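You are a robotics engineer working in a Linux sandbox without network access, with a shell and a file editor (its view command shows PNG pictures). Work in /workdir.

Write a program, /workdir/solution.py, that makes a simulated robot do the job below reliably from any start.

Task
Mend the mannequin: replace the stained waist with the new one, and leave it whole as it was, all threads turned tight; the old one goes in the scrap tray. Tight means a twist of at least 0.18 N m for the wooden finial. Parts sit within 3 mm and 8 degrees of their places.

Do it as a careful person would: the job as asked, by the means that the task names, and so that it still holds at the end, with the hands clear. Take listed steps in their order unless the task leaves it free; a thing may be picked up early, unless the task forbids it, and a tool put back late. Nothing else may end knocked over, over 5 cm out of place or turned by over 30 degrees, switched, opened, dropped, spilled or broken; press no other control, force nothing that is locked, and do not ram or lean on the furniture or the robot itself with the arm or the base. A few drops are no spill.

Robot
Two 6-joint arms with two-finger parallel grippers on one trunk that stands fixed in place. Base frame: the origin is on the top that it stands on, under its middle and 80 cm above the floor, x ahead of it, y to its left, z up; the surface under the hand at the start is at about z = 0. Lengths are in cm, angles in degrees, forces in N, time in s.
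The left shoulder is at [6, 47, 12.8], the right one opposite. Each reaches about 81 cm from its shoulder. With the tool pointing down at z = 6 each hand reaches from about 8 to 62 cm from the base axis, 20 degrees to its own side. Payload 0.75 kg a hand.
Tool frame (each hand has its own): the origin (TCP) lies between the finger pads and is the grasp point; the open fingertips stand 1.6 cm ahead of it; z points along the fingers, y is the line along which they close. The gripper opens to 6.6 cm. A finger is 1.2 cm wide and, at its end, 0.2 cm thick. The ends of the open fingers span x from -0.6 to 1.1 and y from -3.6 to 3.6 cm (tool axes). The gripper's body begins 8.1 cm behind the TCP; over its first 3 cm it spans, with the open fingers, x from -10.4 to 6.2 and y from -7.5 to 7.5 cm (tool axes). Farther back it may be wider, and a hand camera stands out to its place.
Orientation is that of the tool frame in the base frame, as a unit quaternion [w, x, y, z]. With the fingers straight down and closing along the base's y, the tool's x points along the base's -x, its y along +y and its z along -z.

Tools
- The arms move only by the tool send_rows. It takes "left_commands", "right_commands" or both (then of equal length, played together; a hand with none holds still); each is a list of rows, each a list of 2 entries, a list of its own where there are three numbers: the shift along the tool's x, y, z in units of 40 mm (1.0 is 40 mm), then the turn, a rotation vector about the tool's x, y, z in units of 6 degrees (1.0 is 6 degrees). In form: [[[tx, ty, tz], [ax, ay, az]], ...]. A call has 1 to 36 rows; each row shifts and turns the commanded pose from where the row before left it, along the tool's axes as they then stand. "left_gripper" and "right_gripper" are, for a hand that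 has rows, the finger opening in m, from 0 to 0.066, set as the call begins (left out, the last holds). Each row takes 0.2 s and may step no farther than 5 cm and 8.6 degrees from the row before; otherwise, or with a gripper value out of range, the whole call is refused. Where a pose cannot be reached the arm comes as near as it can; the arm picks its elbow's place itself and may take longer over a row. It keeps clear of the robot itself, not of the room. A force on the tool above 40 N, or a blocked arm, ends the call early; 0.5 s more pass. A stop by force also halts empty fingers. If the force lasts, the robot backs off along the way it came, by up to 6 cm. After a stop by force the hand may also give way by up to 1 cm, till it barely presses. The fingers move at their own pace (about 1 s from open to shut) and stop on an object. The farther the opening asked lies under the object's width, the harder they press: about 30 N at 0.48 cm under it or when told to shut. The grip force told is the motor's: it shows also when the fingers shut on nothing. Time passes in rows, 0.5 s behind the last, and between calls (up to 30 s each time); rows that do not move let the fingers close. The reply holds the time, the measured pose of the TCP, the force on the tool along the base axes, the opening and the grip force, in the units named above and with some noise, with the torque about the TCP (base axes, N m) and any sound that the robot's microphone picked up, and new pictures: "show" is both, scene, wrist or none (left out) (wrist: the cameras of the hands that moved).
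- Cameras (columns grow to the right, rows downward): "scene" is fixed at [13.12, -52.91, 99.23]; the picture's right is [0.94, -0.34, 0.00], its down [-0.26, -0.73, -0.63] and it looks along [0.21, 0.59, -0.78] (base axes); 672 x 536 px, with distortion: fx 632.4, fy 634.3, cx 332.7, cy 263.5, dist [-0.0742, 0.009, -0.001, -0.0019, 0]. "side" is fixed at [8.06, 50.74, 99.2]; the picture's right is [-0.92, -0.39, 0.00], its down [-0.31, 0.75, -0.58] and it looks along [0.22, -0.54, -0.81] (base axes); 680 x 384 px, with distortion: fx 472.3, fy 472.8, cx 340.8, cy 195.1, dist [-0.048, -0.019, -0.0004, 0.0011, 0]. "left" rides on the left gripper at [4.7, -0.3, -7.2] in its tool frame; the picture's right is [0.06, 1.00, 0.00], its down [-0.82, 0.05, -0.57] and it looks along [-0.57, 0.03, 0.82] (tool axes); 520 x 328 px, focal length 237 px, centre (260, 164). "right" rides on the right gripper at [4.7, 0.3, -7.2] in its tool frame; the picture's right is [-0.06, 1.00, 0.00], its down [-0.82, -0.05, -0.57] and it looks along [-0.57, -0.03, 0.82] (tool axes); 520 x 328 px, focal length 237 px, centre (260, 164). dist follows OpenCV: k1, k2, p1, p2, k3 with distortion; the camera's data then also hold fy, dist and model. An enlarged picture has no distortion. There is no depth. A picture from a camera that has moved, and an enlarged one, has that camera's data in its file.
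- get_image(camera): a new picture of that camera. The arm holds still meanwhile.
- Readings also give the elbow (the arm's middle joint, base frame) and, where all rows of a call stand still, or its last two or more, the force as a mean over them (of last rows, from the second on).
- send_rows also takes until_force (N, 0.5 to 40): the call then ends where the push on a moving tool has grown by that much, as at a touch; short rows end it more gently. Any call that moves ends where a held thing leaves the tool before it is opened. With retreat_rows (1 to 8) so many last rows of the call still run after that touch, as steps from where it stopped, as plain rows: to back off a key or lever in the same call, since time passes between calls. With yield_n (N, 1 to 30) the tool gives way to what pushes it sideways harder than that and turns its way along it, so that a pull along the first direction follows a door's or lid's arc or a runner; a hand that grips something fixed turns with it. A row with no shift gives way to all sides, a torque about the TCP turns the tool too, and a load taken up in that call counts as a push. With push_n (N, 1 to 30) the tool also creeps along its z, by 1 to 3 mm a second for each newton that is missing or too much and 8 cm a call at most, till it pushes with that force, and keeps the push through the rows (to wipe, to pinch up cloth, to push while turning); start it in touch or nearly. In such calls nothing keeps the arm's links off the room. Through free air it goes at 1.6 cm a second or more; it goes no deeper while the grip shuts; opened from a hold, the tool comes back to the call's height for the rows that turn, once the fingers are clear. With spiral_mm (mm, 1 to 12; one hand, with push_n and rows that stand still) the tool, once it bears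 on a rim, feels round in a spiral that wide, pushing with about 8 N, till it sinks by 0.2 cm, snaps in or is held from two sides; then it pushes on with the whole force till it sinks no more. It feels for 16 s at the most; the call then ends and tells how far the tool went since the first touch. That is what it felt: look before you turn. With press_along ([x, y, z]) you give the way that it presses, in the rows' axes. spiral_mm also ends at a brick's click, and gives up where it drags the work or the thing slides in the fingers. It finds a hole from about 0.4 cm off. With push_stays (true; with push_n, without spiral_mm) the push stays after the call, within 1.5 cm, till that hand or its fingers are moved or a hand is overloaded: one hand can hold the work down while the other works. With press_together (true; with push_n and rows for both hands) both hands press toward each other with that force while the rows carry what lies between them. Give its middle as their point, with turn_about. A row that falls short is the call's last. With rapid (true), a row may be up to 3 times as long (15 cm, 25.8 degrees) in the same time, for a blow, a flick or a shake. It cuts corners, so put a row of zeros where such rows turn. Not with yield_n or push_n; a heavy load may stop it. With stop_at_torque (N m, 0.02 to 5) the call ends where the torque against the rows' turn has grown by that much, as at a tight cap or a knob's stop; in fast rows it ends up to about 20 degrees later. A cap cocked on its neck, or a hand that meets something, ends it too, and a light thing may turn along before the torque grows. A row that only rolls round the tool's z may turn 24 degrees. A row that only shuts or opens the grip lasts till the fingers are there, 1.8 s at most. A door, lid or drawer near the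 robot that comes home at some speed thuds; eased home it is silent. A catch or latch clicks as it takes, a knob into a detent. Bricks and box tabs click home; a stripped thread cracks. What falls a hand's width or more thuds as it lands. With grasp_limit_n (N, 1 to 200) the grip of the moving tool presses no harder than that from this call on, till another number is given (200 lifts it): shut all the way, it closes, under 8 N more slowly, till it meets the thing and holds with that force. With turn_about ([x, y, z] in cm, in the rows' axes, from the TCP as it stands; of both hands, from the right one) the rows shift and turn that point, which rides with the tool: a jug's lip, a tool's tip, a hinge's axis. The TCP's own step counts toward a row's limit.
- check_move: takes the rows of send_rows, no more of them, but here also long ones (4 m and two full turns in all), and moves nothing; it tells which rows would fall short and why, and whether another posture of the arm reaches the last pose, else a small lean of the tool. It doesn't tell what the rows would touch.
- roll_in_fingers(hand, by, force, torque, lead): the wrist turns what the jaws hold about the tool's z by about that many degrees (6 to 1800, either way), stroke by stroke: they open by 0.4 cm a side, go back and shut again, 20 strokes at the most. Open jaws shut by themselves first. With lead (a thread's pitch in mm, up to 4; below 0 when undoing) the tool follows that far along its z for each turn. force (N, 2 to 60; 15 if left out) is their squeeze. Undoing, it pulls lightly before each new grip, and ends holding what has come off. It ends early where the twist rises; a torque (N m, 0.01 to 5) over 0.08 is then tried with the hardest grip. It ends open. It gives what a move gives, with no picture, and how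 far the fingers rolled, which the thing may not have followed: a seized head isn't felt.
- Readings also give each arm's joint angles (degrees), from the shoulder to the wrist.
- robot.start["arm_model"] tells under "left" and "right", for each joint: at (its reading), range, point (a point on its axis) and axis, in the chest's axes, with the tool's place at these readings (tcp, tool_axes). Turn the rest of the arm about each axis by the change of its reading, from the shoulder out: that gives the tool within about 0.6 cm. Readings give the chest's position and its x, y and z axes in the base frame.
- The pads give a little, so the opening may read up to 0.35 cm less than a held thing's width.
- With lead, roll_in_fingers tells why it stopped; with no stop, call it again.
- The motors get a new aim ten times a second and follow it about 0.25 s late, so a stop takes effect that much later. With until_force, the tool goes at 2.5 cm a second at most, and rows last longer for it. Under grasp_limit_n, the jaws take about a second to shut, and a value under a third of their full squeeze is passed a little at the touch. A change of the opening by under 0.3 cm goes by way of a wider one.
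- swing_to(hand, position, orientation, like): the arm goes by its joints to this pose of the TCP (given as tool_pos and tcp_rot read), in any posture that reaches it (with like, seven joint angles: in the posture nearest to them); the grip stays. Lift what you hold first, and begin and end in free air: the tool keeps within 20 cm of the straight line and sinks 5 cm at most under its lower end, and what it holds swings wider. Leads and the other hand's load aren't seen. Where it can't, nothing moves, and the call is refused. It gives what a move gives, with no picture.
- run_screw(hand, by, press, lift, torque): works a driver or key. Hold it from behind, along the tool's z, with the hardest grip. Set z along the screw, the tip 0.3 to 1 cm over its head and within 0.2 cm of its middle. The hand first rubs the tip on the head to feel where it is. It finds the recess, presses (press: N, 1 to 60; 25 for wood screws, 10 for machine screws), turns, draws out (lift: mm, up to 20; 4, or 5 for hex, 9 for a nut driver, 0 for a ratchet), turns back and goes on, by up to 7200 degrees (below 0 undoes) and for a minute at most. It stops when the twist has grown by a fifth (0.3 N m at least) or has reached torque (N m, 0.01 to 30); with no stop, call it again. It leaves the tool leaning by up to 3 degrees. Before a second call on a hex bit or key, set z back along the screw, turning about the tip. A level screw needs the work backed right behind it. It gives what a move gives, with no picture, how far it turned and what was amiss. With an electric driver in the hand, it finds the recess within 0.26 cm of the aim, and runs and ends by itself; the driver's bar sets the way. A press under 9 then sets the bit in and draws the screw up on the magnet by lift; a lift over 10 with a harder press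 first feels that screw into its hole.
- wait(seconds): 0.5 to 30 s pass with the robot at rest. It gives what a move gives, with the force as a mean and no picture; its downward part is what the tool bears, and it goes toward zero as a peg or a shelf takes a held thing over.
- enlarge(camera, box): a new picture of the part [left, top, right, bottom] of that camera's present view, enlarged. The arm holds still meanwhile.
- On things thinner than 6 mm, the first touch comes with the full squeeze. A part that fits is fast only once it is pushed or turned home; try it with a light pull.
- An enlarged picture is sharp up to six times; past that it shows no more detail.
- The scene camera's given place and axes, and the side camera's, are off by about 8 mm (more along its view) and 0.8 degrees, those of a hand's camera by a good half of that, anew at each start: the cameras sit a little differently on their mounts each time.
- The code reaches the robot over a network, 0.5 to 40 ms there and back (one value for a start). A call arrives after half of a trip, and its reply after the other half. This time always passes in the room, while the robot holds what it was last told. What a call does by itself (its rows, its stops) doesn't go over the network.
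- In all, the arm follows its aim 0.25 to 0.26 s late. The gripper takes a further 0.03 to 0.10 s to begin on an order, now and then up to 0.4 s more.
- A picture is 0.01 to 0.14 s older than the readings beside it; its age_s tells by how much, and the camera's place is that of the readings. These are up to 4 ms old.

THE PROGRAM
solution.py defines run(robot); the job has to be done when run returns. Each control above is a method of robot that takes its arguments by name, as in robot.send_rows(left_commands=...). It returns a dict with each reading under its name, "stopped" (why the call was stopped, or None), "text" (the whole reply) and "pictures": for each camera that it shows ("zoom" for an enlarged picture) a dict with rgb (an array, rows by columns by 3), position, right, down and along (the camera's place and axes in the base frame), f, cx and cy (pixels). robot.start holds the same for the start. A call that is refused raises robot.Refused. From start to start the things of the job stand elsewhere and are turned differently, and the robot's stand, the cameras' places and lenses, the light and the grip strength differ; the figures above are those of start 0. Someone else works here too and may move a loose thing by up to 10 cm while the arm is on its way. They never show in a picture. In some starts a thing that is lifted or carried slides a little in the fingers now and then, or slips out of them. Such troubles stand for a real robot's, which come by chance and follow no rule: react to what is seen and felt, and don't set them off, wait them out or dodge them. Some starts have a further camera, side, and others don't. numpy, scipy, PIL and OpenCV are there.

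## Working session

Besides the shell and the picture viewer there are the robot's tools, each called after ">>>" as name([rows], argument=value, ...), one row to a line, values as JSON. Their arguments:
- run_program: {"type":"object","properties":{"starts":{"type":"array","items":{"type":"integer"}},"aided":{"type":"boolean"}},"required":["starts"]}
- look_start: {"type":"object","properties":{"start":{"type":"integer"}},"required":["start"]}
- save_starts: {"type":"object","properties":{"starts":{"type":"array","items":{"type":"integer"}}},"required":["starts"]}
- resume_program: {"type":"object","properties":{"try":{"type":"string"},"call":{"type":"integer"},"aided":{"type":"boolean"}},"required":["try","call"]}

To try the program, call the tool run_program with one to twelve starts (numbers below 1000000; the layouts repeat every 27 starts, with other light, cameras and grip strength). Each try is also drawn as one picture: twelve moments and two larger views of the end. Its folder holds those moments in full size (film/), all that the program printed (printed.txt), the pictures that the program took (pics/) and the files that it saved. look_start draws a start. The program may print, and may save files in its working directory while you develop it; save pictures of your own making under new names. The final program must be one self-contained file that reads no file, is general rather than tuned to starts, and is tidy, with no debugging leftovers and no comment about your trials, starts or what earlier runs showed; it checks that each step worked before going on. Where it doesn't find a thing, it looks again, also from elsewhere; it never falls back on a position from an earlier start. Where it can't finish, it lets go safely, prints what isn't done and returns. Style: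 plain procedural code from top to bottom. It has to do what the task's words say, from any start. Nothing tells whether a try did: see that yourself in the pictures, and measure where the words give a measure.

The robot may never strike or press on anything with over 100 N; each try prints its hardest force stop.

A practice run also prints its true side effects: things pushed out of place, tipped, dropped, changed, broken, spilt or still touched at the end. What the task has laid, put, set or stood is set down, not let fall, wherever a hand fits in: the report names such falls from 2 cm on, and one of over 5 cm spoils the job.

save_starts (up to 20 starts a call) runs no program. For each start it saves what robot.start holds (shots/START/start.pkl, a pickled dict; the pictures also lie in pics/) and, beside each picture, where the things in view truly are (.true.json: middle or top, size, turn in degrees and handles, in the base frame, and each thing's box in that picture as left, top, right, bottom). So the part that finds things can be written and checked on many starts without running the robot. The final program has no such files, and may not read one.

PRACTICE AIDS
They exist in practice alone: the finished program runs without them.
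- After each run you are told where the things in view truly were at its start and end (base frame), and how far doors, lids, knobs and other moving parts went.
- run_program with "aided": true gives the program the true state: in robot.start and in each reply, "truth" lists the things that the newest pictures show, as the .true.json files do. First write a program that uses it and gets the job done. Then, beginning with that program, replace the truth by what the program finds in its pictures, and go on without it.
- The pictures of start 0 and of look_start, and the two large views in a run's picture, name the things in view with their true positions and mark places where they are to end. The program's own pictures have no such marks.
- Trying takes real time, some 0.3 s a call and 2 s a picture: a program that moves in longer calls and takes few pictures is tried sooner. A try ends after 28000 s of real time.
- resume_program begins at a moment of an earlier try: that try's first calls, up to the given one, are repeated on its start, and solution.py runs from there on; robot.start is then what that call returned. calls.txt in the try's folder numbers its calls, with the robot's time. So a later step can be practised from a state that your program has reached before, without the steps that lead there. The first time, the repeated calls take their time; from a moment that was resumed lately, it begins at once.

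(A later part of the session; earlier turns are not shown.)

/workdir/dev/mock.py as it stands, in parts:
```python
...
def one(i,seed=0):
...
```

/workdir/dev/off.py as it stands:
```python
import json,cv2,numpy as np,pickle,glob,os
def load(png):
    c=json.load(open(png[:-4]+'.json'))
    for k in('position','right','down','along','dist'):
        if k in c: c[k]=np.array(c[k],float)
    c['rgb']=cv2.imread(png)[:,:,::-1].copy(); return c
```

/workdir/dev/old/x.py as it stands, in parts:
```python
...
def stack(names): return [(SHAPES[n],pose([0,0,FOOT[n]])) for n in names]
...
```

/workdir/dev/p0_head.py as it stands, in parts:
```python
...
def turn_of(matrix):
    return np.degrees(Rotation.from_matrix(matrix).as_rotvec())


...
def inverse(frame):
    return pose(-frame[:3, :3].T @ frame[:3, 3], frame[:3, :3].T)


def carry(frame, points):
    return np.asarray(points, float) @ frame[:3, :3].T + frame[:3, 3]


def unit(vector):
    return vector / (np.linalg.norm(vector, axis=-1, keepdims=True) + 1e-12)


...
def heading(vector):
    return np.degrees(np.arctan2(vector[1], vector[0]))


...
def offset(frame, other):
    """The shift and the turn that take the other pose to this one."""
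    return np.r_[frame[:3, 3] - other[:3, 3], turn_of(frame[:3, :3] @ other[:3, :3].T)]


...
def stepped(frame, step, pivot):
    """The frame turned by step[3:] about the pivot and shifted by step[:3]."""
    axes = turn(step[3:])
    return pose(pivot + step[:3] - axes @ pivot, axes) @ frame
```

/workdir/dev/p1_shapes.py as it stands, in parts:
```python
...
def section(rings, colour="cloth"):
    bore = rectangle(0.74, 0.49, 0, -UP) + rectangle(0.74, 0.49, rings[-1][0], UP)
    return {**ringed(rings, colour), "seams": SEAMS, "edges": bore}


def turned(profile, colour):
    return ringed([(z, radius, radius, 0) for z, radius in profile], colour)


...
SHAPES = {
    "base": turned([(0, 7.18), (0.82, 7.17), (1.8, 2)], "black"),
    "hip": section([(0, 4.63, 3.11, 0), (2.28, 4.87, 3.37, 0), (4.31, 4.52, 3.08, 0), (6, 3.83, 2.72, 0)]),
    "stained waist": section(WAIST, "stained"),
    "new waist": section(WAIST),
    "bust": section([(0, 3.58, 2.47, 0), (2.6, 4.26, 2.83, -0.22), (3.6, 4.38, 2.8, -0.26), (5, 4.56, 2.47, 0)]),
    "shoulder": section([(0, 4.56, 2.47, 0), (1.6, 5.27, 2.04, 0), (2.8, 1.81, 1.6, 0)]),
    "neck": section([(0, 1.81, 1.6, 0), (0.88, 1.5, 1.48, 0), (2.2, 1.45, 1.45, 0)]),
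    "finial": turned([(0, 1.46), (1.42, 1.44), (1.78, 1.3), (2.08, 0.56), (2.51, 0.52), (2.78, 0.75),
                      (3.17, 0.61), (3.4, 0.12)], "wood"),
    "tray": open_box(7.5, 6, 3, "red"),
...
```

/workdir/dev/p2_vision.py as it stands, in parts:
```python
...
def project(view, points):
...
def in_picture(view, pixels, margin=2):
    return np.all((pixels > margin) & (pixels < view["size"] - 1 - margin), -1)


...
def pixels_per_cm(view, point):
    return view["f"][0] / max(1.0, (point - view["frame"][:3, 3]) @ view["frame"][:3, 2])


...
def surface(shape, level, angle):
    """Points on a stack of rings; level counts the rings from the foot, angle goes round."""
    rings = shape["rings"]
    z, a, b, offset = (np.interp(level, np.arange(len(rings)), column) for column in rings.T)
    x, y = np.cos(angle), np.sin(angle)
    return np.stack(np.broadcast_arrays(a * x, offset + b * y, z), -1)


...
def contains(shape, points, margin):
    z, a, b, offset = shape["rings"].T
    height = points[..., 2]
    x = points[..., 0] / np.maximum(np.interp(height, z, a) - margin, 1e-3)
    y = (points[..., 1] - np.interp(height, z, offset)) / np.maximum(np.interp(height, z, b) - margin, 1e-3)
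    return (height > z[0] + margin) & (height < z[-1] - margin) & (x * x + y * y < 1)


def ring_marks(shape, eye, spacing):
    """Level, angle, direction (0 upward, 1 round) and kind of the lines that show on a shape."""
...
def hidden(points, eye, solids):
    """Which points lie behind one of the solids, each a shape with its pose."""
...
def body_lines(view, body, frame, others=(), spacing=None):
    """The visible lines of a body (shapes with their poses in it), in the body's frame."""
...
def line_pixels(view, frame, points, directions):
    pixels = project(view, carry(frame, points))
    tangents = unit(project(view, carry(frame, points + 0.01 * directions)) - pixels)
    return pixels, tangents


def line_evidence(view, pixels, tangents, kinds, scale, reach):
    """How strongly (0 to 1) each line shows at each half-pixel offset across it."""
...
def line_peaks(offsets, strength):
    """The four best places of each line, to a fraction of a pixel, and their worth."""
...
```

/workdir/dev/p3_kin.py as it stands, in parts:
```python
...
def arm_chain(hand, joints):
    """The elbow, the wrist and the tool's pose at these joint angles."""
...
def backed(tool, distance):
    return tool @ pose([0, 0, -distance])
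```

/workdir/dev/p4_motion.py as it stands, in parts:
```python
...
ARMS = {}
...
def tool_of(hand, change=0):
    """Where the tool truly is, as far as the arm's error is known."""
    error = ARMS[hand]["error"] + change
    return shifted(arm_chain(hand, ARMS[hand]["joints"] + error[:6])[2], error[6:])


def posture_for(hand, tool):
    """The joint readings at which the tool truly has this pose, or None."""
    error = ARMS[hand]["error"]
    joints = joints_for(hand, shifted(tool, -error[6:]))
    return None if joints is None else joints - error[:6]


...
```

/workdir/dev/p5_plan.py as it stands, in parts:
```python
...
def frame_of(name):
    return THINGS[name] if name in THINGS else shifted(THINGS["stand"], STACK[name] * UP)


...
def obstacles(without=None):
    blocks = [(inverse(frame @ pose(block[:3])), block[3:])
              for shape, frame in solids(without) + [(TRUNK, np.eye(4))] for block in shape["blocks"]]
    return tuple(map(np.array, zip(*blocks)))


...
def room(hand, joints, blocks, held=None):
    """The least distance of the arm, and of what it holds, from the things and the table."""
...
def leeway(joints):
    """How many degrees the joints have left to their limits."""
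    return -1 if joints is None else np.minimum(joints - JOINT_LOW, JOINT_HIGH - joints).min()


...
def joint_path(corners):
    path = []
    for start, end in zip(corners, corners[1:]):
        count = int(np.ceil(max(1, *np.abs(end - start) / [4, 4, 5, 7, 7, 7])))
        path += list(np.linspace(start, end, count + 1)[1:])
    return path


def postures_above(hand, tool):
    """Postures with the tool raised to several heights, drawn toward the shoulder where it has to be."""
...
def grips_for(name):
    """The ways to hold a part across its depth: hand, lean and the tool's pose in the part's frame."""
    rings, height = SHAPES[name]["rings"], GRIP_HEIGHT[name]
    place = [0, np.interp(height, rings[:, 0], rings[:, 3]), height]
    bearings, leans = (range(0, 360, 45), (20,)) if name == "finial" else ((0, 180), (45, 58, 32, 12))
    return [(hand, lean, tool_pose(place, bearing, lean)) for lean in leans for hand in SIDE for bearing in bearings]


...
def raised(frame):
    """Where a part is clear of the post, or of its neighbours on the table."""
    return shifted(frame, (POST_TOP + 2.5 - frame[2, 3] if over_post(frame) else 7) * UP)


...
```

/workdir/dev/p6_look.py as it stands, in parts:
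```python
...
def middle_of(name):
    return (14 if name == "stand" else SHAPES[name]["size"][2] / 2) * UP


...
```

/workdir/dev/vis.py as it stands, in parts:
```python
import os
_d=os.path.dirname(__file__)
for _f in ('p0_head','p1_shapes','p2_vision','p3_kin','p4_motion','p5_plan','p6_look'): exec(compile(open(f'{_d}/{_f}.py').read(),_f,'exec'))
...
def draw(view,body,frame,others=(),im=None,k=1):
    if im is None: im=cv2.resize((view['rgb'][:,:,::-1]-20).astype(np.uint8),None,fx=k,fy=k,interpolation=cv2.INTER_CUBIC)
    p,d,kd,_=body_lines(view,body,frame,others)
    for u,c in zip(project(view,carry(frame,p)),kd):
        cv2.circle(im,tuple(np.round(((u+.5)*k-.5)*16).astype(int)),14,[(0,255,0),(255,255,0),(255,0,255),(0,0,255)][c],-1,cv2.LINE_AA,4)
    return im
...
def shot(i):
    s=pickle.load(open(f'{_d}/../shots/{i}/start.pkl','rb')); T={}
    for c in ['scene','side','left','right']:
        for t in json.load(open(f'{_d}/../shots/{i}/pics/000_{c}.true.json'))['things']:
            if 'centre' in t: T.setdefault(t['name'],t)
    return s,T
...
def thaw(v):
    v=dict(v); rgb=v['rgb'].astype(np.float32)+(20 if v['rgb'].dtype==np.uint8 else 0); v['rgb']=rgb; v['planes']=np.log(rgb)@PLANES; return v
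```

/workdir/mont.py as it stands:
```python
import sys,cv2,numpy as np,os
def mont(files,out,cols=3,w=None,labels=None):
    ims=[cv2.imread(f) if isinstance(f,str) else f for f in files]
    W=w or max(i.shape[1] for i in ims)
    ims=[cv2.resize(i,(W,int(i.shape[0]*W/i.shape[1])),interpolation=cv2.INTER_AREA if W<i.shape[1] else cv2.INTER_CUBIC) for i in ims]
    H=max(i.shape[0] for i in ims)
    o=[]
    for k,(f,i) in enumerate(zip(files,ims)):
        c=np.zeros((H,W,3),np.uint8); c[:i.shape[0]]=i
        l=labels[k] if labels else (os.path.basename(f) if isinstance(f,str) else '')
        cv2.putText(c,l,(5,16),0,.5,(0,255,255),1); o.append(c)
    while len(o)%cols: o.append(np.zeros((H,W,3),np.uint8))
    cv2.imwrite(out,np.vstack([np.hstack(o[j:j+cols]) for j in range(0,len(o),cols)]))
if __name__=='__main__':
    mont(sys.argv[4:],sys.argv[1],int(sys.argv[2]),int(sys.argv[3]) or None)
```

View /workdir/v/a.png

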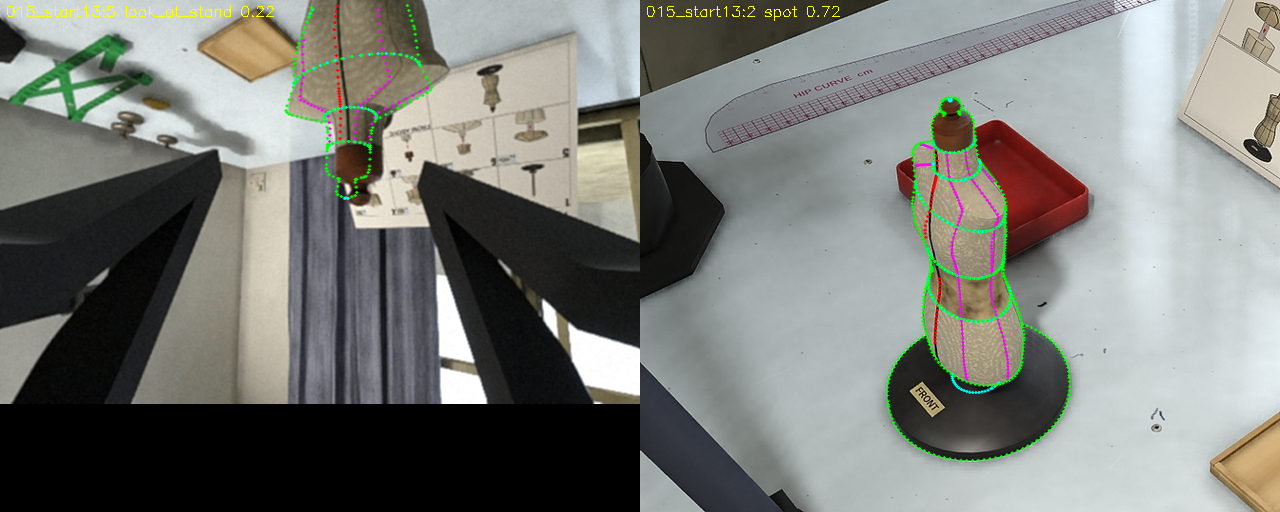

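```bash
cd /workdir && cat > dev/c3.py <<'E'
exec(open('/workdir/dev/vis.py').read())
for r in sys.argv[1:]:
  for d in sorted(glob.glob(f'runs/{r}_start*')):
    L=pickle.load(open(d+'/log.pkl','rb'))['log']; o=[]
    for k,e in enumerate(L):
        if e['tag'] in('look_in_hand','look_at') :
            pv=e['pivot']; s=carry(e['seen'],pv)-carry(e['prior'],pv); a=offset(e['seen'],e['prior'])[3:]
            if e['tag']=='look_in_hand' and (np.abs(s).max()>.2 or np.abs(a).max()>2.5) or e['tag']=='look_at' and (np.abs(s).max()>1.2 or np.abs(a).max()>5): o.append('#%d %s %s %.2f %s %s'%(k,e['tag'][5:],e['name'],e['score'],s,a.round(1)))
    print(d,*o,sep='\n    ')
E
python3 dev/c3.py 013 014; cat dev/b2.py | head -60
```

```text
runs/013_start0
    #34 in_hand neck 0.70 [-0.06  0.   -0.04] [-0.1 -0.9  2.9]
runs/013_start1
    #49 in_hand stained waist 0.79 [ 0.03  0.02 -0.08] [-0.4 -3.7  0.5]
runs/013_start11
    #46 at bust 0.54 [0.13 0.09 1.62] [1.1 0.8 2. ]
runs/013_start5
    #34 in_hand neck 0.70 [-0.11 -0.    0.01] [ 0.2 -1.   2.5]
    #46 at bust 0.59 [-0.05  0.12  1.49] [-0.6  0.2  1.5]
runs/014_start10
runs/014_start12
    #88 in_hand finial 0.81 [ 0.13 -0.03  0.25] [ 0.1 -1.1  0. ]
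runs/014_start6
    #36 in_hand neck 0.78 [-0.02  0.    0.05] [ 0.2 -0.6  3.1]
    #88 in_hand finial 0.76 [ 0.02 -0.12  0.21] [-0.3 -0.3 -0. ]
runs/014_start7
    #39 in_hand shoulder 0.77 [0.06 0.01 0.3 ] [0.2 0.4 0.2]
    #44 in_hand bust 0.68 [-0.11 -0.    0.03] [-0.7 -3.2  0.9]
    #45 in_hand bust 0.70 [ 0.06 -0.04  0.01] [1.  3.2 1. ]
runs/014_start8
    #52 in_hand stained waist 0.84 [-0.48  0.02  0.07] [ 0.1 -0.9 -1.1]
runs/014_start9
from vis import *
def frustum(lo,hi):
    P=lambda r:[np.array(c) for c in((r[0],r[1],r[2]),(-r[0],r[1],r[2]),(-r[0],-r[1],r[2]),(r[0],-r[1],r[2]))]
    A,B=P(lo),P(hi); n=[unit(np.cross(A[i]-A[i-1],B[i]-A[i])) for i in range(4)]
    return [(A[i-1],B[i-1],n[i],n[i-1]) for i in range(4)],A,B,n
def model(x):
    e1,A,B,n=frustum((x[0],x[1],10.8),(x[0],x[1],x[2])); e2,_,C,m=frustum((x[0],x[1],x[2]),(x[3],x[4],x[5]))
    ed=e1+e2+[(B[i-1],B[i],n[i],m[i]) for i in range(4)]+[(C[i-1],C[i],m[i],UP) for i in range(4)]+[(A[i-1],A[i],n[i],n[i]) for i in range(4)]
    return ed
def pts(x,eye,sel=None):
    P=[];D=[];K=[]
    for a,b,n,m in model(x):
        L=24 if abs(a[2]-b[2])>5 else 5; t=np.linspace(.15,.85,L)[:,None] if L==5 else np.linspace(.03,.99,L)[:,None]**.6
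        s=unit(eye-a); P.append(a+t*(b-a)); D.append(np.tile(unit(b-a),(L,1))); K+=[int(s@n>.05)+int(s@m>.05)]*L
    side=unit(np.cross(UP,eye)); 
    for sg in(1,-1): P.append(sg*side*x[6]+np.linspace(x[5]+.2,x[7]-.25,6)[:,None]*UP); D.append(np.tile(UP,(6,1))); K+=[1]*6
    f=unit(eye*[1,1,0]); P.append(np.array([-f*(x[6]-.08)*(1 if eye[2]>26 else -1)+x[7]*UP+side*k for k in(-.05,0,.05)])); D.append(np.tile(side,(3,1))); K+=[1]*3
    return np.concatenate(P),np.concatenate(D),np.array(K)
G=[]
for r in('013_start0','013_start1','013_start5','013_start11'):
    L=pickle.load(open(f'runs/{r}/log.pkl','rb'))['log']; P=[e for e in L if e['tag'].startswith('post')]
    for k in range(0,len(P),2):
        vs=[thaw(P[k]['view']),thaw(P[k+1]['view'])]; G.append(dict(vs=vs,F=P[k]['prior'],F0=P[k]['prior'],fixed=k<4))
x=np.array([.7,.5,23.9,.42,.35,24.8,.3,26.1]); x0=x.copy(); body=[(SHAPES['base'],np.eye(4)),(SHAPES['hip'],pose(4.8*UP))]
for g in G:
    if g['fixed']: g['F']=refine(g['vs'][:1],body+[({'edges':model(x)},np.eye(4))],g['F'],g['F'],np.array([.5,.5,.5,.3,.3,.5]),10*UP)[0]; g['F0']=g['F']
piv=np.array([0,0,22.]); n0=len(x)
for reach in(.3,.25,.2,.15,.1,.07,.05,.05):
    H=np.diag(np.r_[np.ones(n0)*4,np.tile(1/np.array([.15,.15,.12,.5,.5,.6])**2,len(G))]); gr=-H@np.r_[x-x0,np.concatenate([np.r_[carry(g['F'],piv)-carry(g['F0'],piv),offset(g['F'],g['F0'])[3:]] for g in G])]; R=[]
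    for i,g in enumerate(G):
        for v in g['vs']:
            F=g['F']; eye=carry(inverse(F),v['frame'][:3,3]); P,D,K=pts(x,eye); b=body_lines(v,body,F); ok=(K>0)&in_picture(v,project(v,carry(F,P)),5)&~hidden(P,eye,body)
            sc=pixels_per_cm(v,carry(F,piv)); kinds=np.r_[np.where(K[ok]==2,CREASE,EDGE),b[2]].astype(int)
            if len(kinds)<5: continue
            px,tg=line_pixels(v,F,np.r_[P[ok],b[0]],np.r_[D[ok],b[1]]); o,n,s=line_evidence(v,px,tg,kinds,sc,int(reach*sc)+3); pl,val=line_peaks(o,s)
            c=max(.7,reach*sc/2.5); w=val*np.exp(-.5*(pl/c/1.5)**2); j=w.argmax(1); r=pl[np.arange(len(j)),j]; w=w.max(1)/c**2/4
            f=lambda z:np.sum((project(v,carry(stepped(F,z[n0:],carry(F,piv)),np.r_[pts(z[:n0],eye)[0][ok],b[0]]))-px)*n,1)
            z=np.r_[x,np.zeros(6)]; J=np.stack([f(z+1e-3*e)/1e-3 for e in np.eye(n0+6)],1); ix=np.r_[0:n0,n0+6*i:n0+6*i+6]
            H[np.ix_(ix,ix)]+=J.T@(w[:,None]*J); gr[ix]+=J.T@(w*r); R+=list(abs(r)/sc)
    d=np.linalg.solve(H,gr); x=x+d[:n0]
    for i,g in enumerate(G): g['F']=stepped(g['F'],d[n0+6*i:n0+6*i+6],carry(g['F'],piv))
    print(reach,x.round(3).tolist(),round(np.median(R),3))
print(np.array([carry(g['F'],piv)-carry(g['F0'],piv) for g in G if not g['fixed']]).T)
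ims=[]
for g in (G[0],G[4],G[5],G[8],G[10],G[11]):
    v=g['vs'][1]; F=g['F']; P,D,K=pts(x,carry(inverse(F),v['frame'][:3,3])); im=(v['rgb'][:,:,::-1]-20).astype(np.uint8).copy()
    im=cv2.resize(im,None,fx=2,fy=2,interpolation=cv2.INTER_CUBIC)
    for u in project(v,carry(F,P[K>0])): cv2.circle(im,tuple(np.round((u*2+.5)*16).astype(int)),20,(0,255,0),-1,cv2.LINE_AA,4)
    u=(project(v,carry(F,[0,0,24.3]))*2).astype(int); ims.append(im[max(0,u[1]-200):u[1]+200,u[0]-120:u[0]+120])
mont(ims,'v/a.png',6)
```

```bash
cd /workdir && cat > dev/c4.py <<'E'
exec(open('/workdir/dev/vis.py').read())
ims=[];lab=[]
for s in(6,7,10,12):
    L=pickle.load(open(f'runs/014_start{s}/log.pkl','rb'))['log']
    es=[e for e in L if e['name']=='bust' and e['tag'] in('look_in_hand','look_at')]
    for e in (es[0],es[2]):
        v=thaw(e['view']); k=2.4; im=draw(v,e['body'],e['seen'],e['others'],k=k); u=(project(v,carry(e['seen'],[0,0,2.5]))*k).astype(int); u=np.clip(u,[200,200],[1000,580])
        ims.append(im[u[1]-200:u[1]+200,u[0]-200:u[0]+200]); lab.append('%d %.2f'%(s,e['score']))
mont(ims,'v/a.png',4,340,lab)
E
python3 dev/c4.py
```

```text
Traceback (most recent call last):
  File "/workdir/dev/c4.py", line 5, in <module>
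    es=[e for e in L if e['name']=='bust' and e['tag'] in('look_in_hand','look_at')]
                        ~^^^^^^^^
KeyError: 'name'
```

View /workdir/v/a.png

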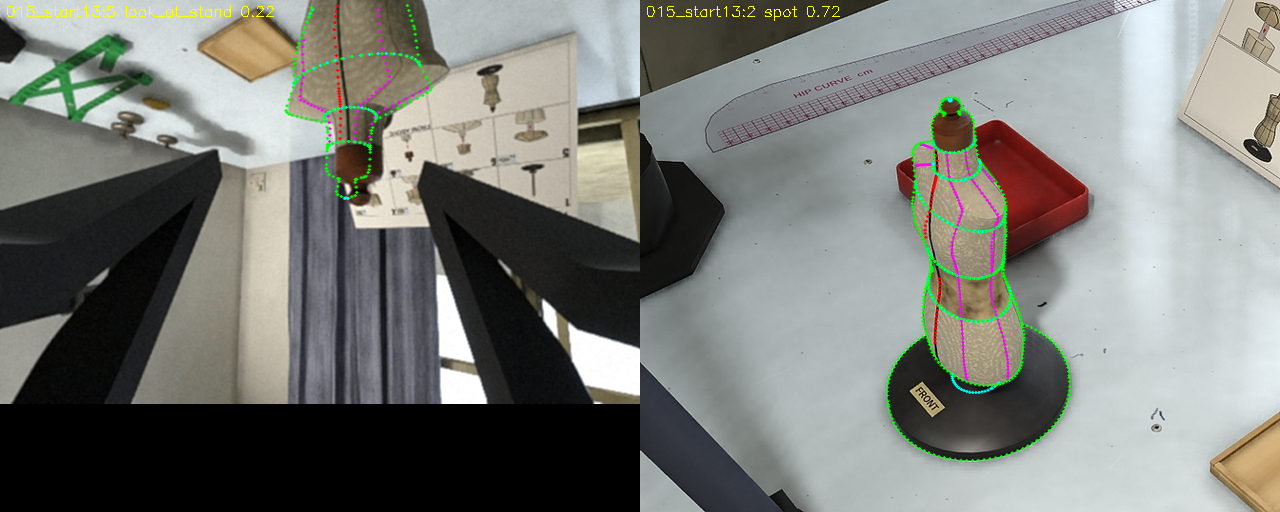

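```bash
cd /workdir && sed -i "s/e\['name'\]=='bust'/e.get('name')=='bust'/" dev/c4.py && python3 dev/c4.py
```

```text
(no output)
```

View /workdir/v/a.png

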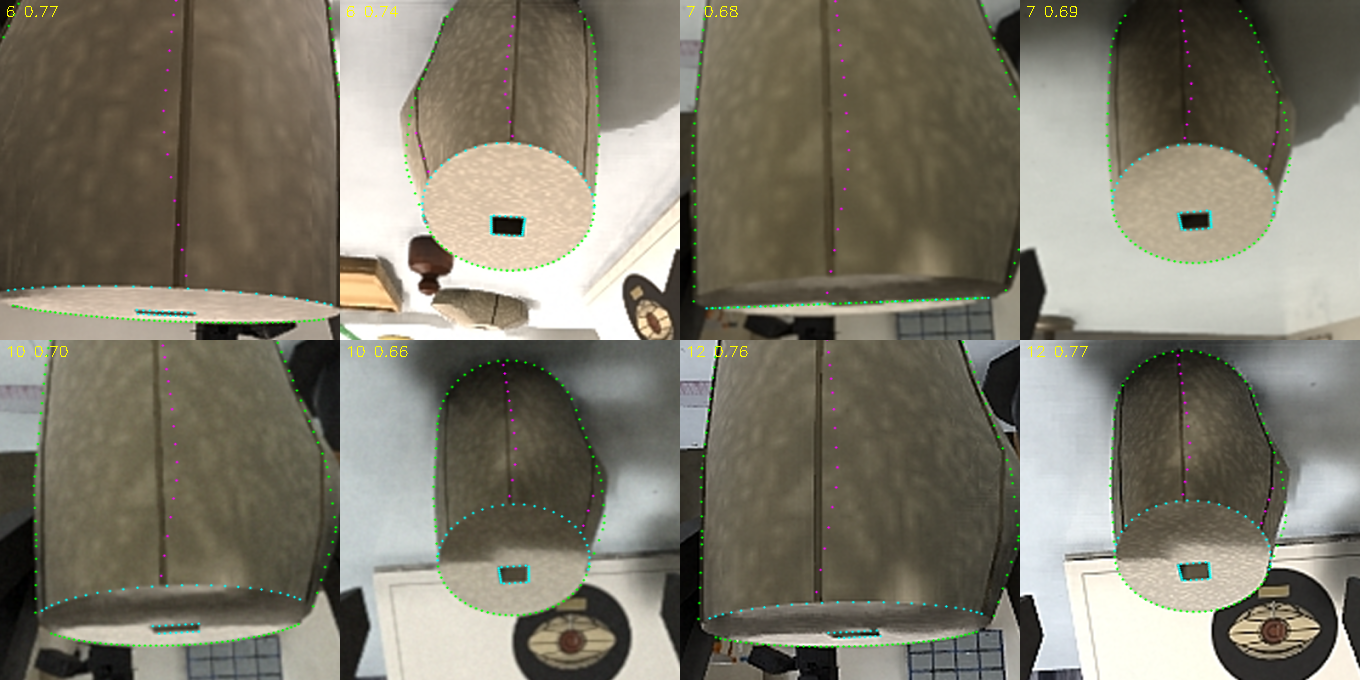

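```bash
cd /workdir && python3 - <<'E'
import re
p='dev/p2_vision.py'; s=open(p).read()
s=s.replace("a * x, offset + b * y, z), -1)","a * x, b * y + offset * np.abs(y), z), -1)")
s=s.replace("""    y = (points[..., 1] - np.interp(height, z, offset)) / np.maximum(np.interp(height, z, b) - margin, 1e-3)
""","""    depth = np.interp(height, z, b) + np.sign(points[..., 1]) * np.interp(height, z, offset)
    y = points[..., 1] / np.maximum(depth - margin, 1e-3)
""")
open(p,'w').write(s)
E
cat > dev/c5.py <<'E'
exec(open('/workdir/dev/vis.py').read())
name=sys.argv[1]; E=[]
for d in sorted(glob.glob('runs/01[34]_start*')):
    for e in pickle.load(open(d+'/log.pkl','rb'))['log']:
        n=e.get('name')
        if e['tag'] in('look_in_hand','look_at','measure_height') and (n==name or name=='new waist' and n=='stained waist') and e['score']>.5: E.append(dict(v=thaw(e['view']),F=e['seen'],F0=e['seen'],others=e['others'],tag=e['tag']))
R0=SHAPES[name]['rings'].copy()
if name=='bust': R0=np.array([(0,3.58,2.47,0),(1.3,3.9,2.63,-.1),(2.8,4.28,2.9,-.3),(5,4.56,2.47,0)])
free=np.ones(R0.shape,bool); free[[0,-1],0]=False
if name!='bust': free[:,3]=False
free[[0,-1],3]=False
if name=='finial': free[:,2]=False
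def shape(x):
    R=R0.copy(); R[free]=x[:free.sum()]
    if name=='finial': R[:,2]=R[:,1]
    return {**SHAPES[name],'rings':R}
x=R0[free].copy(); x0=x.copy(); n0=len(x); piv=middle_of(name); print(len(E))
for reach in(6,5,4,3,3,3,3):
    H=np.eye(n0)*25; g=-H@(x-x0); per=[]; S=shape(x); sc_=[]
    for e in E:
        v,F=e['v'],e['F']; eye=carry(inverse(F),v['frame'][:3,3]); sc=pixels_per_cm(v,carry(F,piv))
        lv,an,ar,kd=ring_marks(S,eye,max(.1,5/sc)).T; P=surface(S,lv,an); D=unit((surface(S,lv+1e-3*(1-ar),an+1e-3*ar)-P)*1e3)
        ok=in_picture(v,project(v,carry(F,P)),5)&~hidden(carry(F,P),v['frame'][:3,3],[(S,F)]+list(e['others']))&(np.abs(np.sum(D*unit(P-eye),1))<.97)
        lv,an,kd,P,D=lv[ok],an[ok],kd[ok].astype(int),P[ok],D[ok]
        Pb,Db,Kb,_=body_lines(v,[({'edges':S.get('edges',[])},np.eye(4)),({'edges':[]},np.eye(4))],F,[(S,F)]+list(e['others'])) if 'edges' in S else (np.zeros((0,3)),np.zeros((0,3)),np.zeros(0,int),0)
        px,tg=line_pixels(v,F,np.r_[P,Pb],np.r_[D,Db]); o,n,s=line_evidence(v,px,tg,np.r_[kd,Kb],sc,reach+1); pl,val=line_peaks(o,s)
        c=reach/3; w=val*np.exp(-.5*(pl/c/1.5)**2); j=w.argmax(1); r=pl[np.arange(len(j)),j]; w=w.max(1)/c**2/4; sc_.append((val*np.exp(-.5*(pl/(1.5*(.45+.012*sc)))**2)).max(1).mean())
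        f=lambda z:np.sum((project(v,carry(stepped(F,z[n0:],carry(F,piv)),np.r_[surface(shape(z[:n0]),lv,an),Pb]))-px)*n,1)
        z=np.r_[x,np.zeros(6)]; J=np.stack([f(z+1e-3*u)/1e-3 for u in np.eye(n0+6)],1); A=J.T@(w[:,None]*J); b=J.T@(w*r)
        K=np.diag(1/np.array([.15,.15,.15,1.5,1.5,2])**2); away=np.r_[carry(F,piv)-carry(e['F0'],piv),offset(F,e['F0'])[3:]]
        C=np.linalg.inv(A[n0:,n0:]+K); b2=b[n0:]-K@away; H+=A[:n0,:n0]-A[:n0,n0:]@C@A[n0:,:n0]; g+=b[:n0]-A[:n0,n0:]@C@b2; per.append((C,b2,A[n0:,:n0]))
    d=np.linalg.solve(H,g); x=x+d
    for e,(C,b2,B) in zip(E,per): e['F']=stepped(e['F'],C@(b2-B@d),carry(e['F'],piv))
print(name,'score %.3f'%np.mean(sc_),[tuple(r) for r in shape(x)['rings'].round(2).tolist()]); print('   was',SHAPES[name]['rings'].tolist())
for tag in('look_in_hand','look_at','measure_height'):
    O=np.array([np.r_[e['F0'][:3,:3].T@(carry(e['F'],piv)-carry(e['F0'],piv)),turn_of(e['F0'][:3,:3].T@e['F'][:3,:3])] for e in E if e['tag']==tag])
    if len(O): print('   ',tag,len(O),O.mean(0),O.std(0))
E
for n in bust "new waist" shoulder neck finial; do python3 dev/c5.py "$n"; done
```

```text
51
bust score 0.743 [(0.0, 3.62, 2.47, 0.0), (1.51, 4.09, 2.66, -0.13), (2.62, 4.24, 2.95, -0.36), (5.0, 4.57, 2.46, 0.0)]
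   was [[0.0, 3.58, 2.47, 0.0], [2.6, 4.26, 2.83, -0.22], [3.6, 4.38, 2.8, -0.26], [5.0, 4.56, 2.47, 0.0]]
    look_in_hand 28 [-0.01  0.02 -0.   -0.21 -0.03  0.07] [0.03 0.02 0.01 0.22 0.11 1.4 ]
    look_at 19 [-0.01  0.    0.   -0.1   0.01 -0.04] [0.03 0.01 0.01 0.18 0.13 0.7 ]
    measure_height 4 [ 0.    0.01 -0.    0.18 -0.03 -0.26] [0.01 0.01 0.01 0.14 0.03 0.77]
67
new waist score 0.765 [(0.0, 3.86, 2.71, 0.0), (1.38, 3.16, 2.41, 0.0), (2.23, 3.21, 2.33, 0.0), (4.0, 3.63, 2.47, 0.0)]
   was [[0.0, 3.83, 2.72, 0.0], [1.55, 3.28, 2.38, 0.0], [2.56, 3.3, 2.38, 0.0], [4.0, 3.58, 2.47, 0.0]]
    look_in_hand 34 [-0.   -0.    0.   -0.    0.   -0.02] [0.02 0.01 0.01 0.06 0.25 0.13]
    look_at 28 [ 0.   -0.01  0.   -0.04  0.09  0.01] [0.02 0.01 0.01 0.09 0.15 0.14]
    measure_height 5 [-0.04 -0.01 -0.    0.04  0.04  0.13] [0.03 0.02 0.01 0.08 0.09 0.43]
49
shoulder score 0.722 [(0.0, 4.58, 2.46, 0.0), (1.53, 5.38, 2.06, 0.0), (2.8, 1.87, 1.62, 0.0)]
   was [[0.0, 4.56, 2.47, 0.0], [1.6, 5.27, 2.04, 0.0], [2.8, 1.81, 1.6, 0.0]]
    look_in_hand 29 [ 0.   -0.   -0.   -0.03 -0.3  -0.04] [0.01 0.01 0.   0.12 0.07 0.11]
    look_at 17 [-0.02 -0.   -0.   -0.08 -0.02 -0.05] [0.02 0.01 0.01 0.22 0.19 0.13]
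    measure_height 3 [-0.06  0.   -0.03  0.11  0.1  -0.11] [0.01 0.   0.01 0.12 0.28 0.09]
51
neck score 0.778 [(0.0, 1.82, 1.59, 0.0), (0.74, 0.98, 1.49, 0.0), (2.2, 1.53, 1.45, 0.0)]
   was [[0.0, 1.81, 1.6, 0.0], [0.88, 1.5, 1.48, 0.0], [2.2, 1.45, 1.45, 0.0]]
    look_in_hand 29 [-0.  -0.   0.  -0.1  0.2  0.2] [0.01 0.   0.   0.09 0.34 0.41]
    look_at 18 [ 0.01 -0.   -0.01 -0.19  0.34  0.18] [0.02 0.01 0.01 0.23 0.45 0.23]
    measure_height 4 [ 0.01 -0.01 -0.01 -0.28  0.18  0.2 ] [0.02 0.01 0.01 0.09 0.32 0.2 ]
139
finial score 0.841 [(0.0, 1.44, 1.44, 0.0), (1.32, 1.45, 1.45, 0.0), (1.73, 1.31, 1.31, 0.0), (2.28, 0.54, 0.54, 0.0), (2.44, 0.58, 0.58, 0.0), (2.75, 0.74, 0.74, 0.0), (3.14, 0.6, 0.6, 0.0), (3.4, 0.13, 0.13, 0.0)]
   was [[0.0, 1.46, 1.46, 0.0], [1.42, 1.44, 1.44, 0.0], [1.78, 1.3, 1.3, 0.0], [2.08, 0.56, 0.56, 0.0], [2.51, 0.52, 0.52, 0.0], [2.78, 0.75, 0.75, 0.0], [3.17, 0.61, 0.61, 0.0], [3.4, 0.12, 0.12, 0.0]]
    look_in_hand 43 [ 0.01 -0.03  0.06  0.05 -0.02  0.  ] [0.04 0.03 0.02 0.24 0.23 0.  ]
    look_at 18 [ 0.   -0.01  0.04  0.13 -0.01  0.  ] [0.02 0.01 0.03 0.29 0.28 0.  ]
    measure_height 78 [ 0.    0.03  0.01  0.05  0.08 -0.  ] [0.04 0.06 0.03 0.38 0.36 0.  ]
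```

```bash
cd /workdir && python3 - <<'E'
exec(open('/workdir/dev/vis.py').read().replace("_d=os.path.dirname(__file__)","_d='/workdir/dev'"))
S=pickle.load(open('runs/014_start9/log.pkl','rb')); a=S['arms']['right']; print(a['joints'],a['error']); e,w,T=arm_chain('right',a['joints']); print(e,w,T[:3,3],T[:3,2],T[:3,0])
E
ls runs/014_start9/film | tail -3; sed -i "s/__file__/'\/workdir\/dev\/vis.py'/" dev/vis.py; head -3 dev/vis.py
```

```text
[   6.71   -6.31  150.85   42.04   65.04 -142.9 ] [-0.44 -0.44  0.07  2.81  0.77 -0.79 -0.45  0.49 -0.04]
[  8.6  -46.69  43.27] [ 25.89 -44.66  18.84] [ 18.44 -33.31   4.15] [-0.37  0.57 -0.73] [ 0.37 -0.63 -0.68]
09_343s.png
10_418s.png
11_492s.png
import os
_d=os.path.dirname('/workdir/dev/vis.py')
for _f in ('p0_head','p1_shapes','p2_vision','p3_kin','p4_motion','p5_plan','p6_look'): exec(compile(open(f'{_d}/{_f}.py').read(),_f,'exec'))
```

View /workdir/runs/014_start9/film.png

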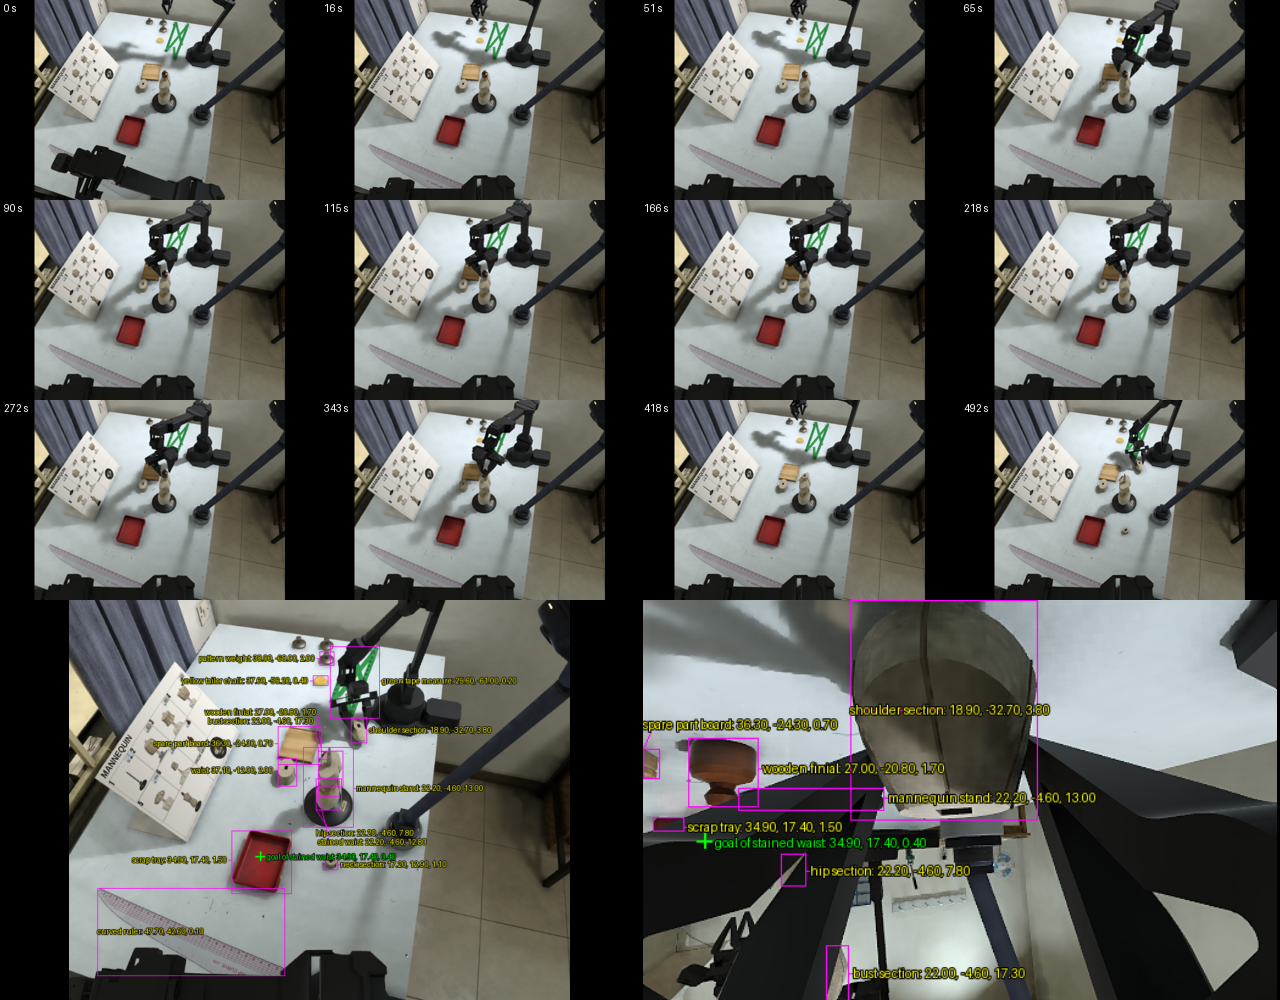

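```bash
cd /workdir && cat > dev/c6.py <<'E'
exec(open('/workdir/dev/vis.py').read())
for i in range(27):
    s,T=shot(i); a=T['mannequin stand']; w=T['waist']; b=T.get('spare part board'); t=T['scrap tray']
    d=np.array(w['centre'][:2])-a['centre'][:2]
    print(i,'stand',a['centre'][:2],a['yaw'],'waist',w['centre'],w['yaw'],'dist %.1f dir %.0f rel %.0f'%(np.linalg.norm(d),heading(d),(w['yaw']-heading(d))%180),'board',b and b['centre'][:2],'tray',t['centre'][:2],t['yaw'])
E
python3 dev/c6.py
```

```text
0 stand [32.0, -4.0] -90.0 waist [48.0, -23.3, 2.0] 91.0 dist 25.1 dir -50 rel 141 board [36.0, -25.0] tray [36.0, 18.0] -90.0
1 stand [20.9, -5.8] -63.0 waist [39.3, -7.9, 2.0] -3.0 dist 18.5 dir -7 rel 4 board [36.0, -25.0] tray [36.0, 18.0] -90.0
2 stand [32.0, -4.0] -90.0 waist [41.2, -15.3, 2.0] -168.0 dist 14.6 dir -51 rel 63 board [36.0, -25.0] tray [36.0, 18.0] -90.0
3 stand [20.8, -7.8] -77.0 waist [39.0, -1.2, 2.0] -108.0 dist 19.4 dir 20 rel 52 board [36.6, -25.5] tray [34.4, 17.7] -91.0
4 stand [21.6, 6.8] -82.0 waist [39.9, 12.0, 2.0] 174.0 dist 19.0 dir 16 rel 158 board None tray [36.0, 28.0] -90.0
5 stand [32.0, 1.0] -90.0 waist [48.8, -14.9, 2.0] 21.0 dist 23.1 dir -43 rel 64 board [36.0, -20.0] tray [36.0, 23.0] -90.0
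6 stand [32.0, -4.0] -90.0 waist [21.6, -17.3, 2.0] 165.0 dist 16.9 dir -128 rel 113 board [36.0, -25.0] tray [36.0, 18.0] -90.0
7 stand [32.0, 1.0] -90.0 waist [23.4, -12.1, 2.0] -10.0 dist 15.7 dir -123 rel 113 board [36.7, -19.1] tray [36.0, 23.0] -90.0
8 stand [28.2, -4.5] -87.0 waist [25.9, -21.4, 2.0] 102.0 dist 17.1 dir -98 rel 20 board [36.0, -25.0] tray [36.0, 18.0] -90.0
9 stand [22.2, -4.6] -95.0 waist [37.1, -12.0, 2.0] -84.0 dist 16.6 dir -26 rel 122 board [35.5, -24.8] tray [34.9, 17.4] -90.0
10 stand [31.4, 5.6] -87.0 waist [34.8, -17.3, 2.9] 79.0 dist 23.2 dir -82 rel 161 board None tray [36.0, 28.0] -90.0
11 stand [22.0, 4.3] -63.0 waist [41.0, 3.6, 2.0] -61.0 dist 19.0 dir -2 rel 121 board [35.2, -19.6] tray [36.0, 23.0] -90.0
12 stand [29.7, 0.3] -90.0 waist [21.9, -20.7, 2.0] -78.0 dist 22.4 dir -110 rel 32 board [37.2, -18.8] tray [36.0, 23.0] -90.0
13 stand [21.8, 9.5] -92.0 waist [45.3, -11.1, 2.0] 136.0 dist 31.3 dir -41 rel 177 board None tray [36.0, 28.0] -90.0
14 stand [32.0, -4.0] -90.0 waist [31.3, -15.0, 2.0] 0.0 dist 11.0 dir -94 rel 94 board [36.2, -24.8] tray [35.3, 17.9] -91.0
15 stand [22.3, -2.5] -94.0 waist [37.1, -7.7, 2.0] -66.0 dist 15.7 dir -19 rel 133 board [36.5, -24.8] tray [36.0, 18.0] -90.0
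16 stand [29.3, -4.2] -93.0 waist [21.9, -19.3, 2.0] -68.0 dist 16.8 dir -116 rel 48 board [36.4, -24.8] tray [36.0, 18.0] -90.0
17 stand [32.0, -4.0] -90.0 waist [38.9, -22.5, 2.9] -67.0 dist 19.7 dir -70 rel 3 board [37.1, -24.4] tray [36.9, 17.9] -89.0
18 stand [21.2, 5.1] -82.0 waist [45.5, -7.0, 2.0] 38.0 dist 27.1 dir -26 rel 64 board [35.1, -21.0] tray [36.0, 23.0] -90.0
19 stand [21.3, -6.9] -109.0 waist [49.2, -7.5, 2.0] 119.0 dist 27.9 dir -1 rel 120 board [36.0, -25.0] tray [36.0, 18.0] -90.0
20 stand [32.0, -4.0] -90.0 waist [25.8, -17.3, 2.0] -113.0 dist 14.7 dir -115 rel 2 board [36.6, -24.6] tray [36.0, 18.0] -90.0
21 stand [32.0, -4.0] -90.0 waist [25.5, -21.0, 2.0] 56.0 dist 18.2 dir -111 rel 167 board [35.3, -25.3] tray [36.0, 18.0] -90.0
22 stand [24.4, -3.6] -92.0 waist [39.2, -5.3, 2.0] -90.0 dist 14.9 dir -7 rel 97 board [35.8, -24.4] tray [36.0, 18.0] -90.0
23 stand [32.0, 1.0] -90.0 waist [22.0, -17.0, 2.0] 168.0 dist 20.6 dir -119 rel 107 board [37.2, -19.1] tray [36.0, 23.0] -90.0
24 stand [32.0, -4.0] -90.0 waist [22.9, -17.3, 2.0] -161.0 dist 16.1 dir -124 rel 143 board [36.0, -25.0] tray [36.0, 18.0] -90.0
25 stand [22.7, 7.8] -90.0 waist [46.8, -3.6, 2.0] 168.0 dist 26.7 dir -25 rel 13 board None tray [36.0, 28.0] -90.0
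26 stand [23.9, 3.7] -92.0 waist [38.8, 8.6, 2.0] -68.0 dist 15.7 dir 18 rel 94 board None tray [36.0, 28.0] -90.0
```

```bash
cd /workdir && python3 - <<'E'
p='dev/p1_shapes.py'; s=open(p).read()
s=s.replace('''"base": turned([(0, 7.18), (0.82, 7.17), (1.8, 2)], "black")''','''"base": turned([(0, 7.18), (0.82, 7.17), (1, 6.2), (1.3, 4.6), (1.8, 2)], "black")''')
s=s.replace('''section([(0, 3.58, 2.47, 0), (2.6, 4.26, 2.83, -0.22), (3.6, 4.38, 2.8, -0.26), (5, 4.56, 2.47, 0)])''','''section([(0, 3.6, 2.47, 0), (1.5, 4.02, 2.66, -0.13), (2.62, 4.25, 2.95, -0.36), (5, 4.57, 2.46, 0)])''')
s=s.replace('''turned([(0, 1.46), (1.42, 1.44), (1.78, 1.3), (2.08, 0.56), (2.51, 0.52), (2.78, 0.75),
                      (3.17, 0.61), (3.4, 0.12)], "wood")''','''turned([(0, 1.45), (1.33, 1.45), (1.74, 1.31), (2.2, 0.55), (2.48, 0.56), (2.76, 0.74),
                      (3.15, 0.6), (3.4, 0.13)], "wood")''')
open(p,'w').write(s)
E
cat > dev/c7.py <<'E'
import sys; sys.argv=sys.argv[:1]; __name__='x'
exec(open('/workdir/dev/mock.py').read())
_t=travel
def travel(robot,hand,goal):
    try: _t(robot,hand,goal)
    except Setback:
        arm=ARMS[hand]; blocks=obstacles(); end=posture_for(hand,goal); print(arm['joints'],end,tool_of(hand)[:3,3],[room(hand,j,blocks) for j in(arm['joints'],end)],postures_above(hand,tool_of(hand)))
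        for f in [[]]+[[j] for j in postures_above(hand,tool_of(hand))]: print(np.array([room(hand,j,blocks) for j in joint_path([arm['joints']]+f+[end])]).round(1))
        raise
_p=plan_leg
def plan_leg(name,goals,bare):
    try: return _p(name,goals,bare)
    except Setback:
        B=obstacles(name)
        for h,l,g in grips_for(name):
            T=frame_of(name)@g; js=[posture_for(h,t) for t in(T,backed(T,4),backed(T,8),raised(frame_of(name))@g)]
            print(h,l,round(heading(T[:3,2])),[(round(leeway(j)),round(room(h,j,B),1)) if j is not None else None for j in js])
        raise
one(14); one(15)
E
python3 dev/c7.py | sed 's/np.float64//g'
```

```text
14 1778 turn r 130 fin:r20(23,26)@16,-10 nec:r45(23,29)@48,-10 sho:r45(16,29)@18,-26 bus:l45(28,30)@18,8 sta:l58(25,24)@35,17 new:r32(13,22)@48,-24 new:r58(25,25) bus:l45(30,28) sho:r45(29,16) nec:r45(29,23) fin:r20(26,23)
[ 60.05 -14.83 101.92  19.73  52.29 -33.86] [ 83.78  42.17  51.47 -16.92  69.16  41.07] [21.88 -8.49 30.52] [(6.45800070289921), (1.7916271976810378)] [array([ 60.05, -11.14,  79.7 ,  15.99,  69.5 , -26.01]), array([ 56.59, -28.5 , 105.57,  19.62,  62.84, -32.8 ]), array([ 53.66, -34.82, 106.74,  20.59,  68.7 , -33.3 ])]
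[ 5.   3.6  2.3  1.4  1.2  0.3 -0.3 -0.5 -0.7 -1.3 -1.1 -1.  -1.   0.3  1.8]
[ 7.7  9.1 10.6 12.2 12.5 11.7  9.8  7.9  6.1  4.7  3.7  2.4  1.1  0.4  0.1 -0.2 -0.6  0.3  1.8]
[ 8.1  9.7 11.3 13.  11.7 10.5  9.2  7.9  6.3  4.6  3.   1.5  0.7  0.3 -0.5 -1.1 -1.  -1.7 -0.8 -1.2  0.2  1.8]
[ 8.5 10.4 12.4 14.5 16.6 15.3 14.1 12.7 11.4 10.   8.7  7.   5.1  3.6  2.1  0.9  0.7 -0.3 -0.8 -1.1 -1.7 -0.9 -1.2  0.2  1.8]
15 1646 turn r 130 fin:l20(15,26)@20,14 nec:r45(23,29)@22,-20 sho:l32(16,28)@18,32 bus:r45(28,30)@48,0 sta:l58(21,24)@36,18 new:r58(25,13) bus:r45(30,28) sho:l45(21,16) nec:r45(29,23) fin:r20(18,23) FAILED no free way for the right arm
```

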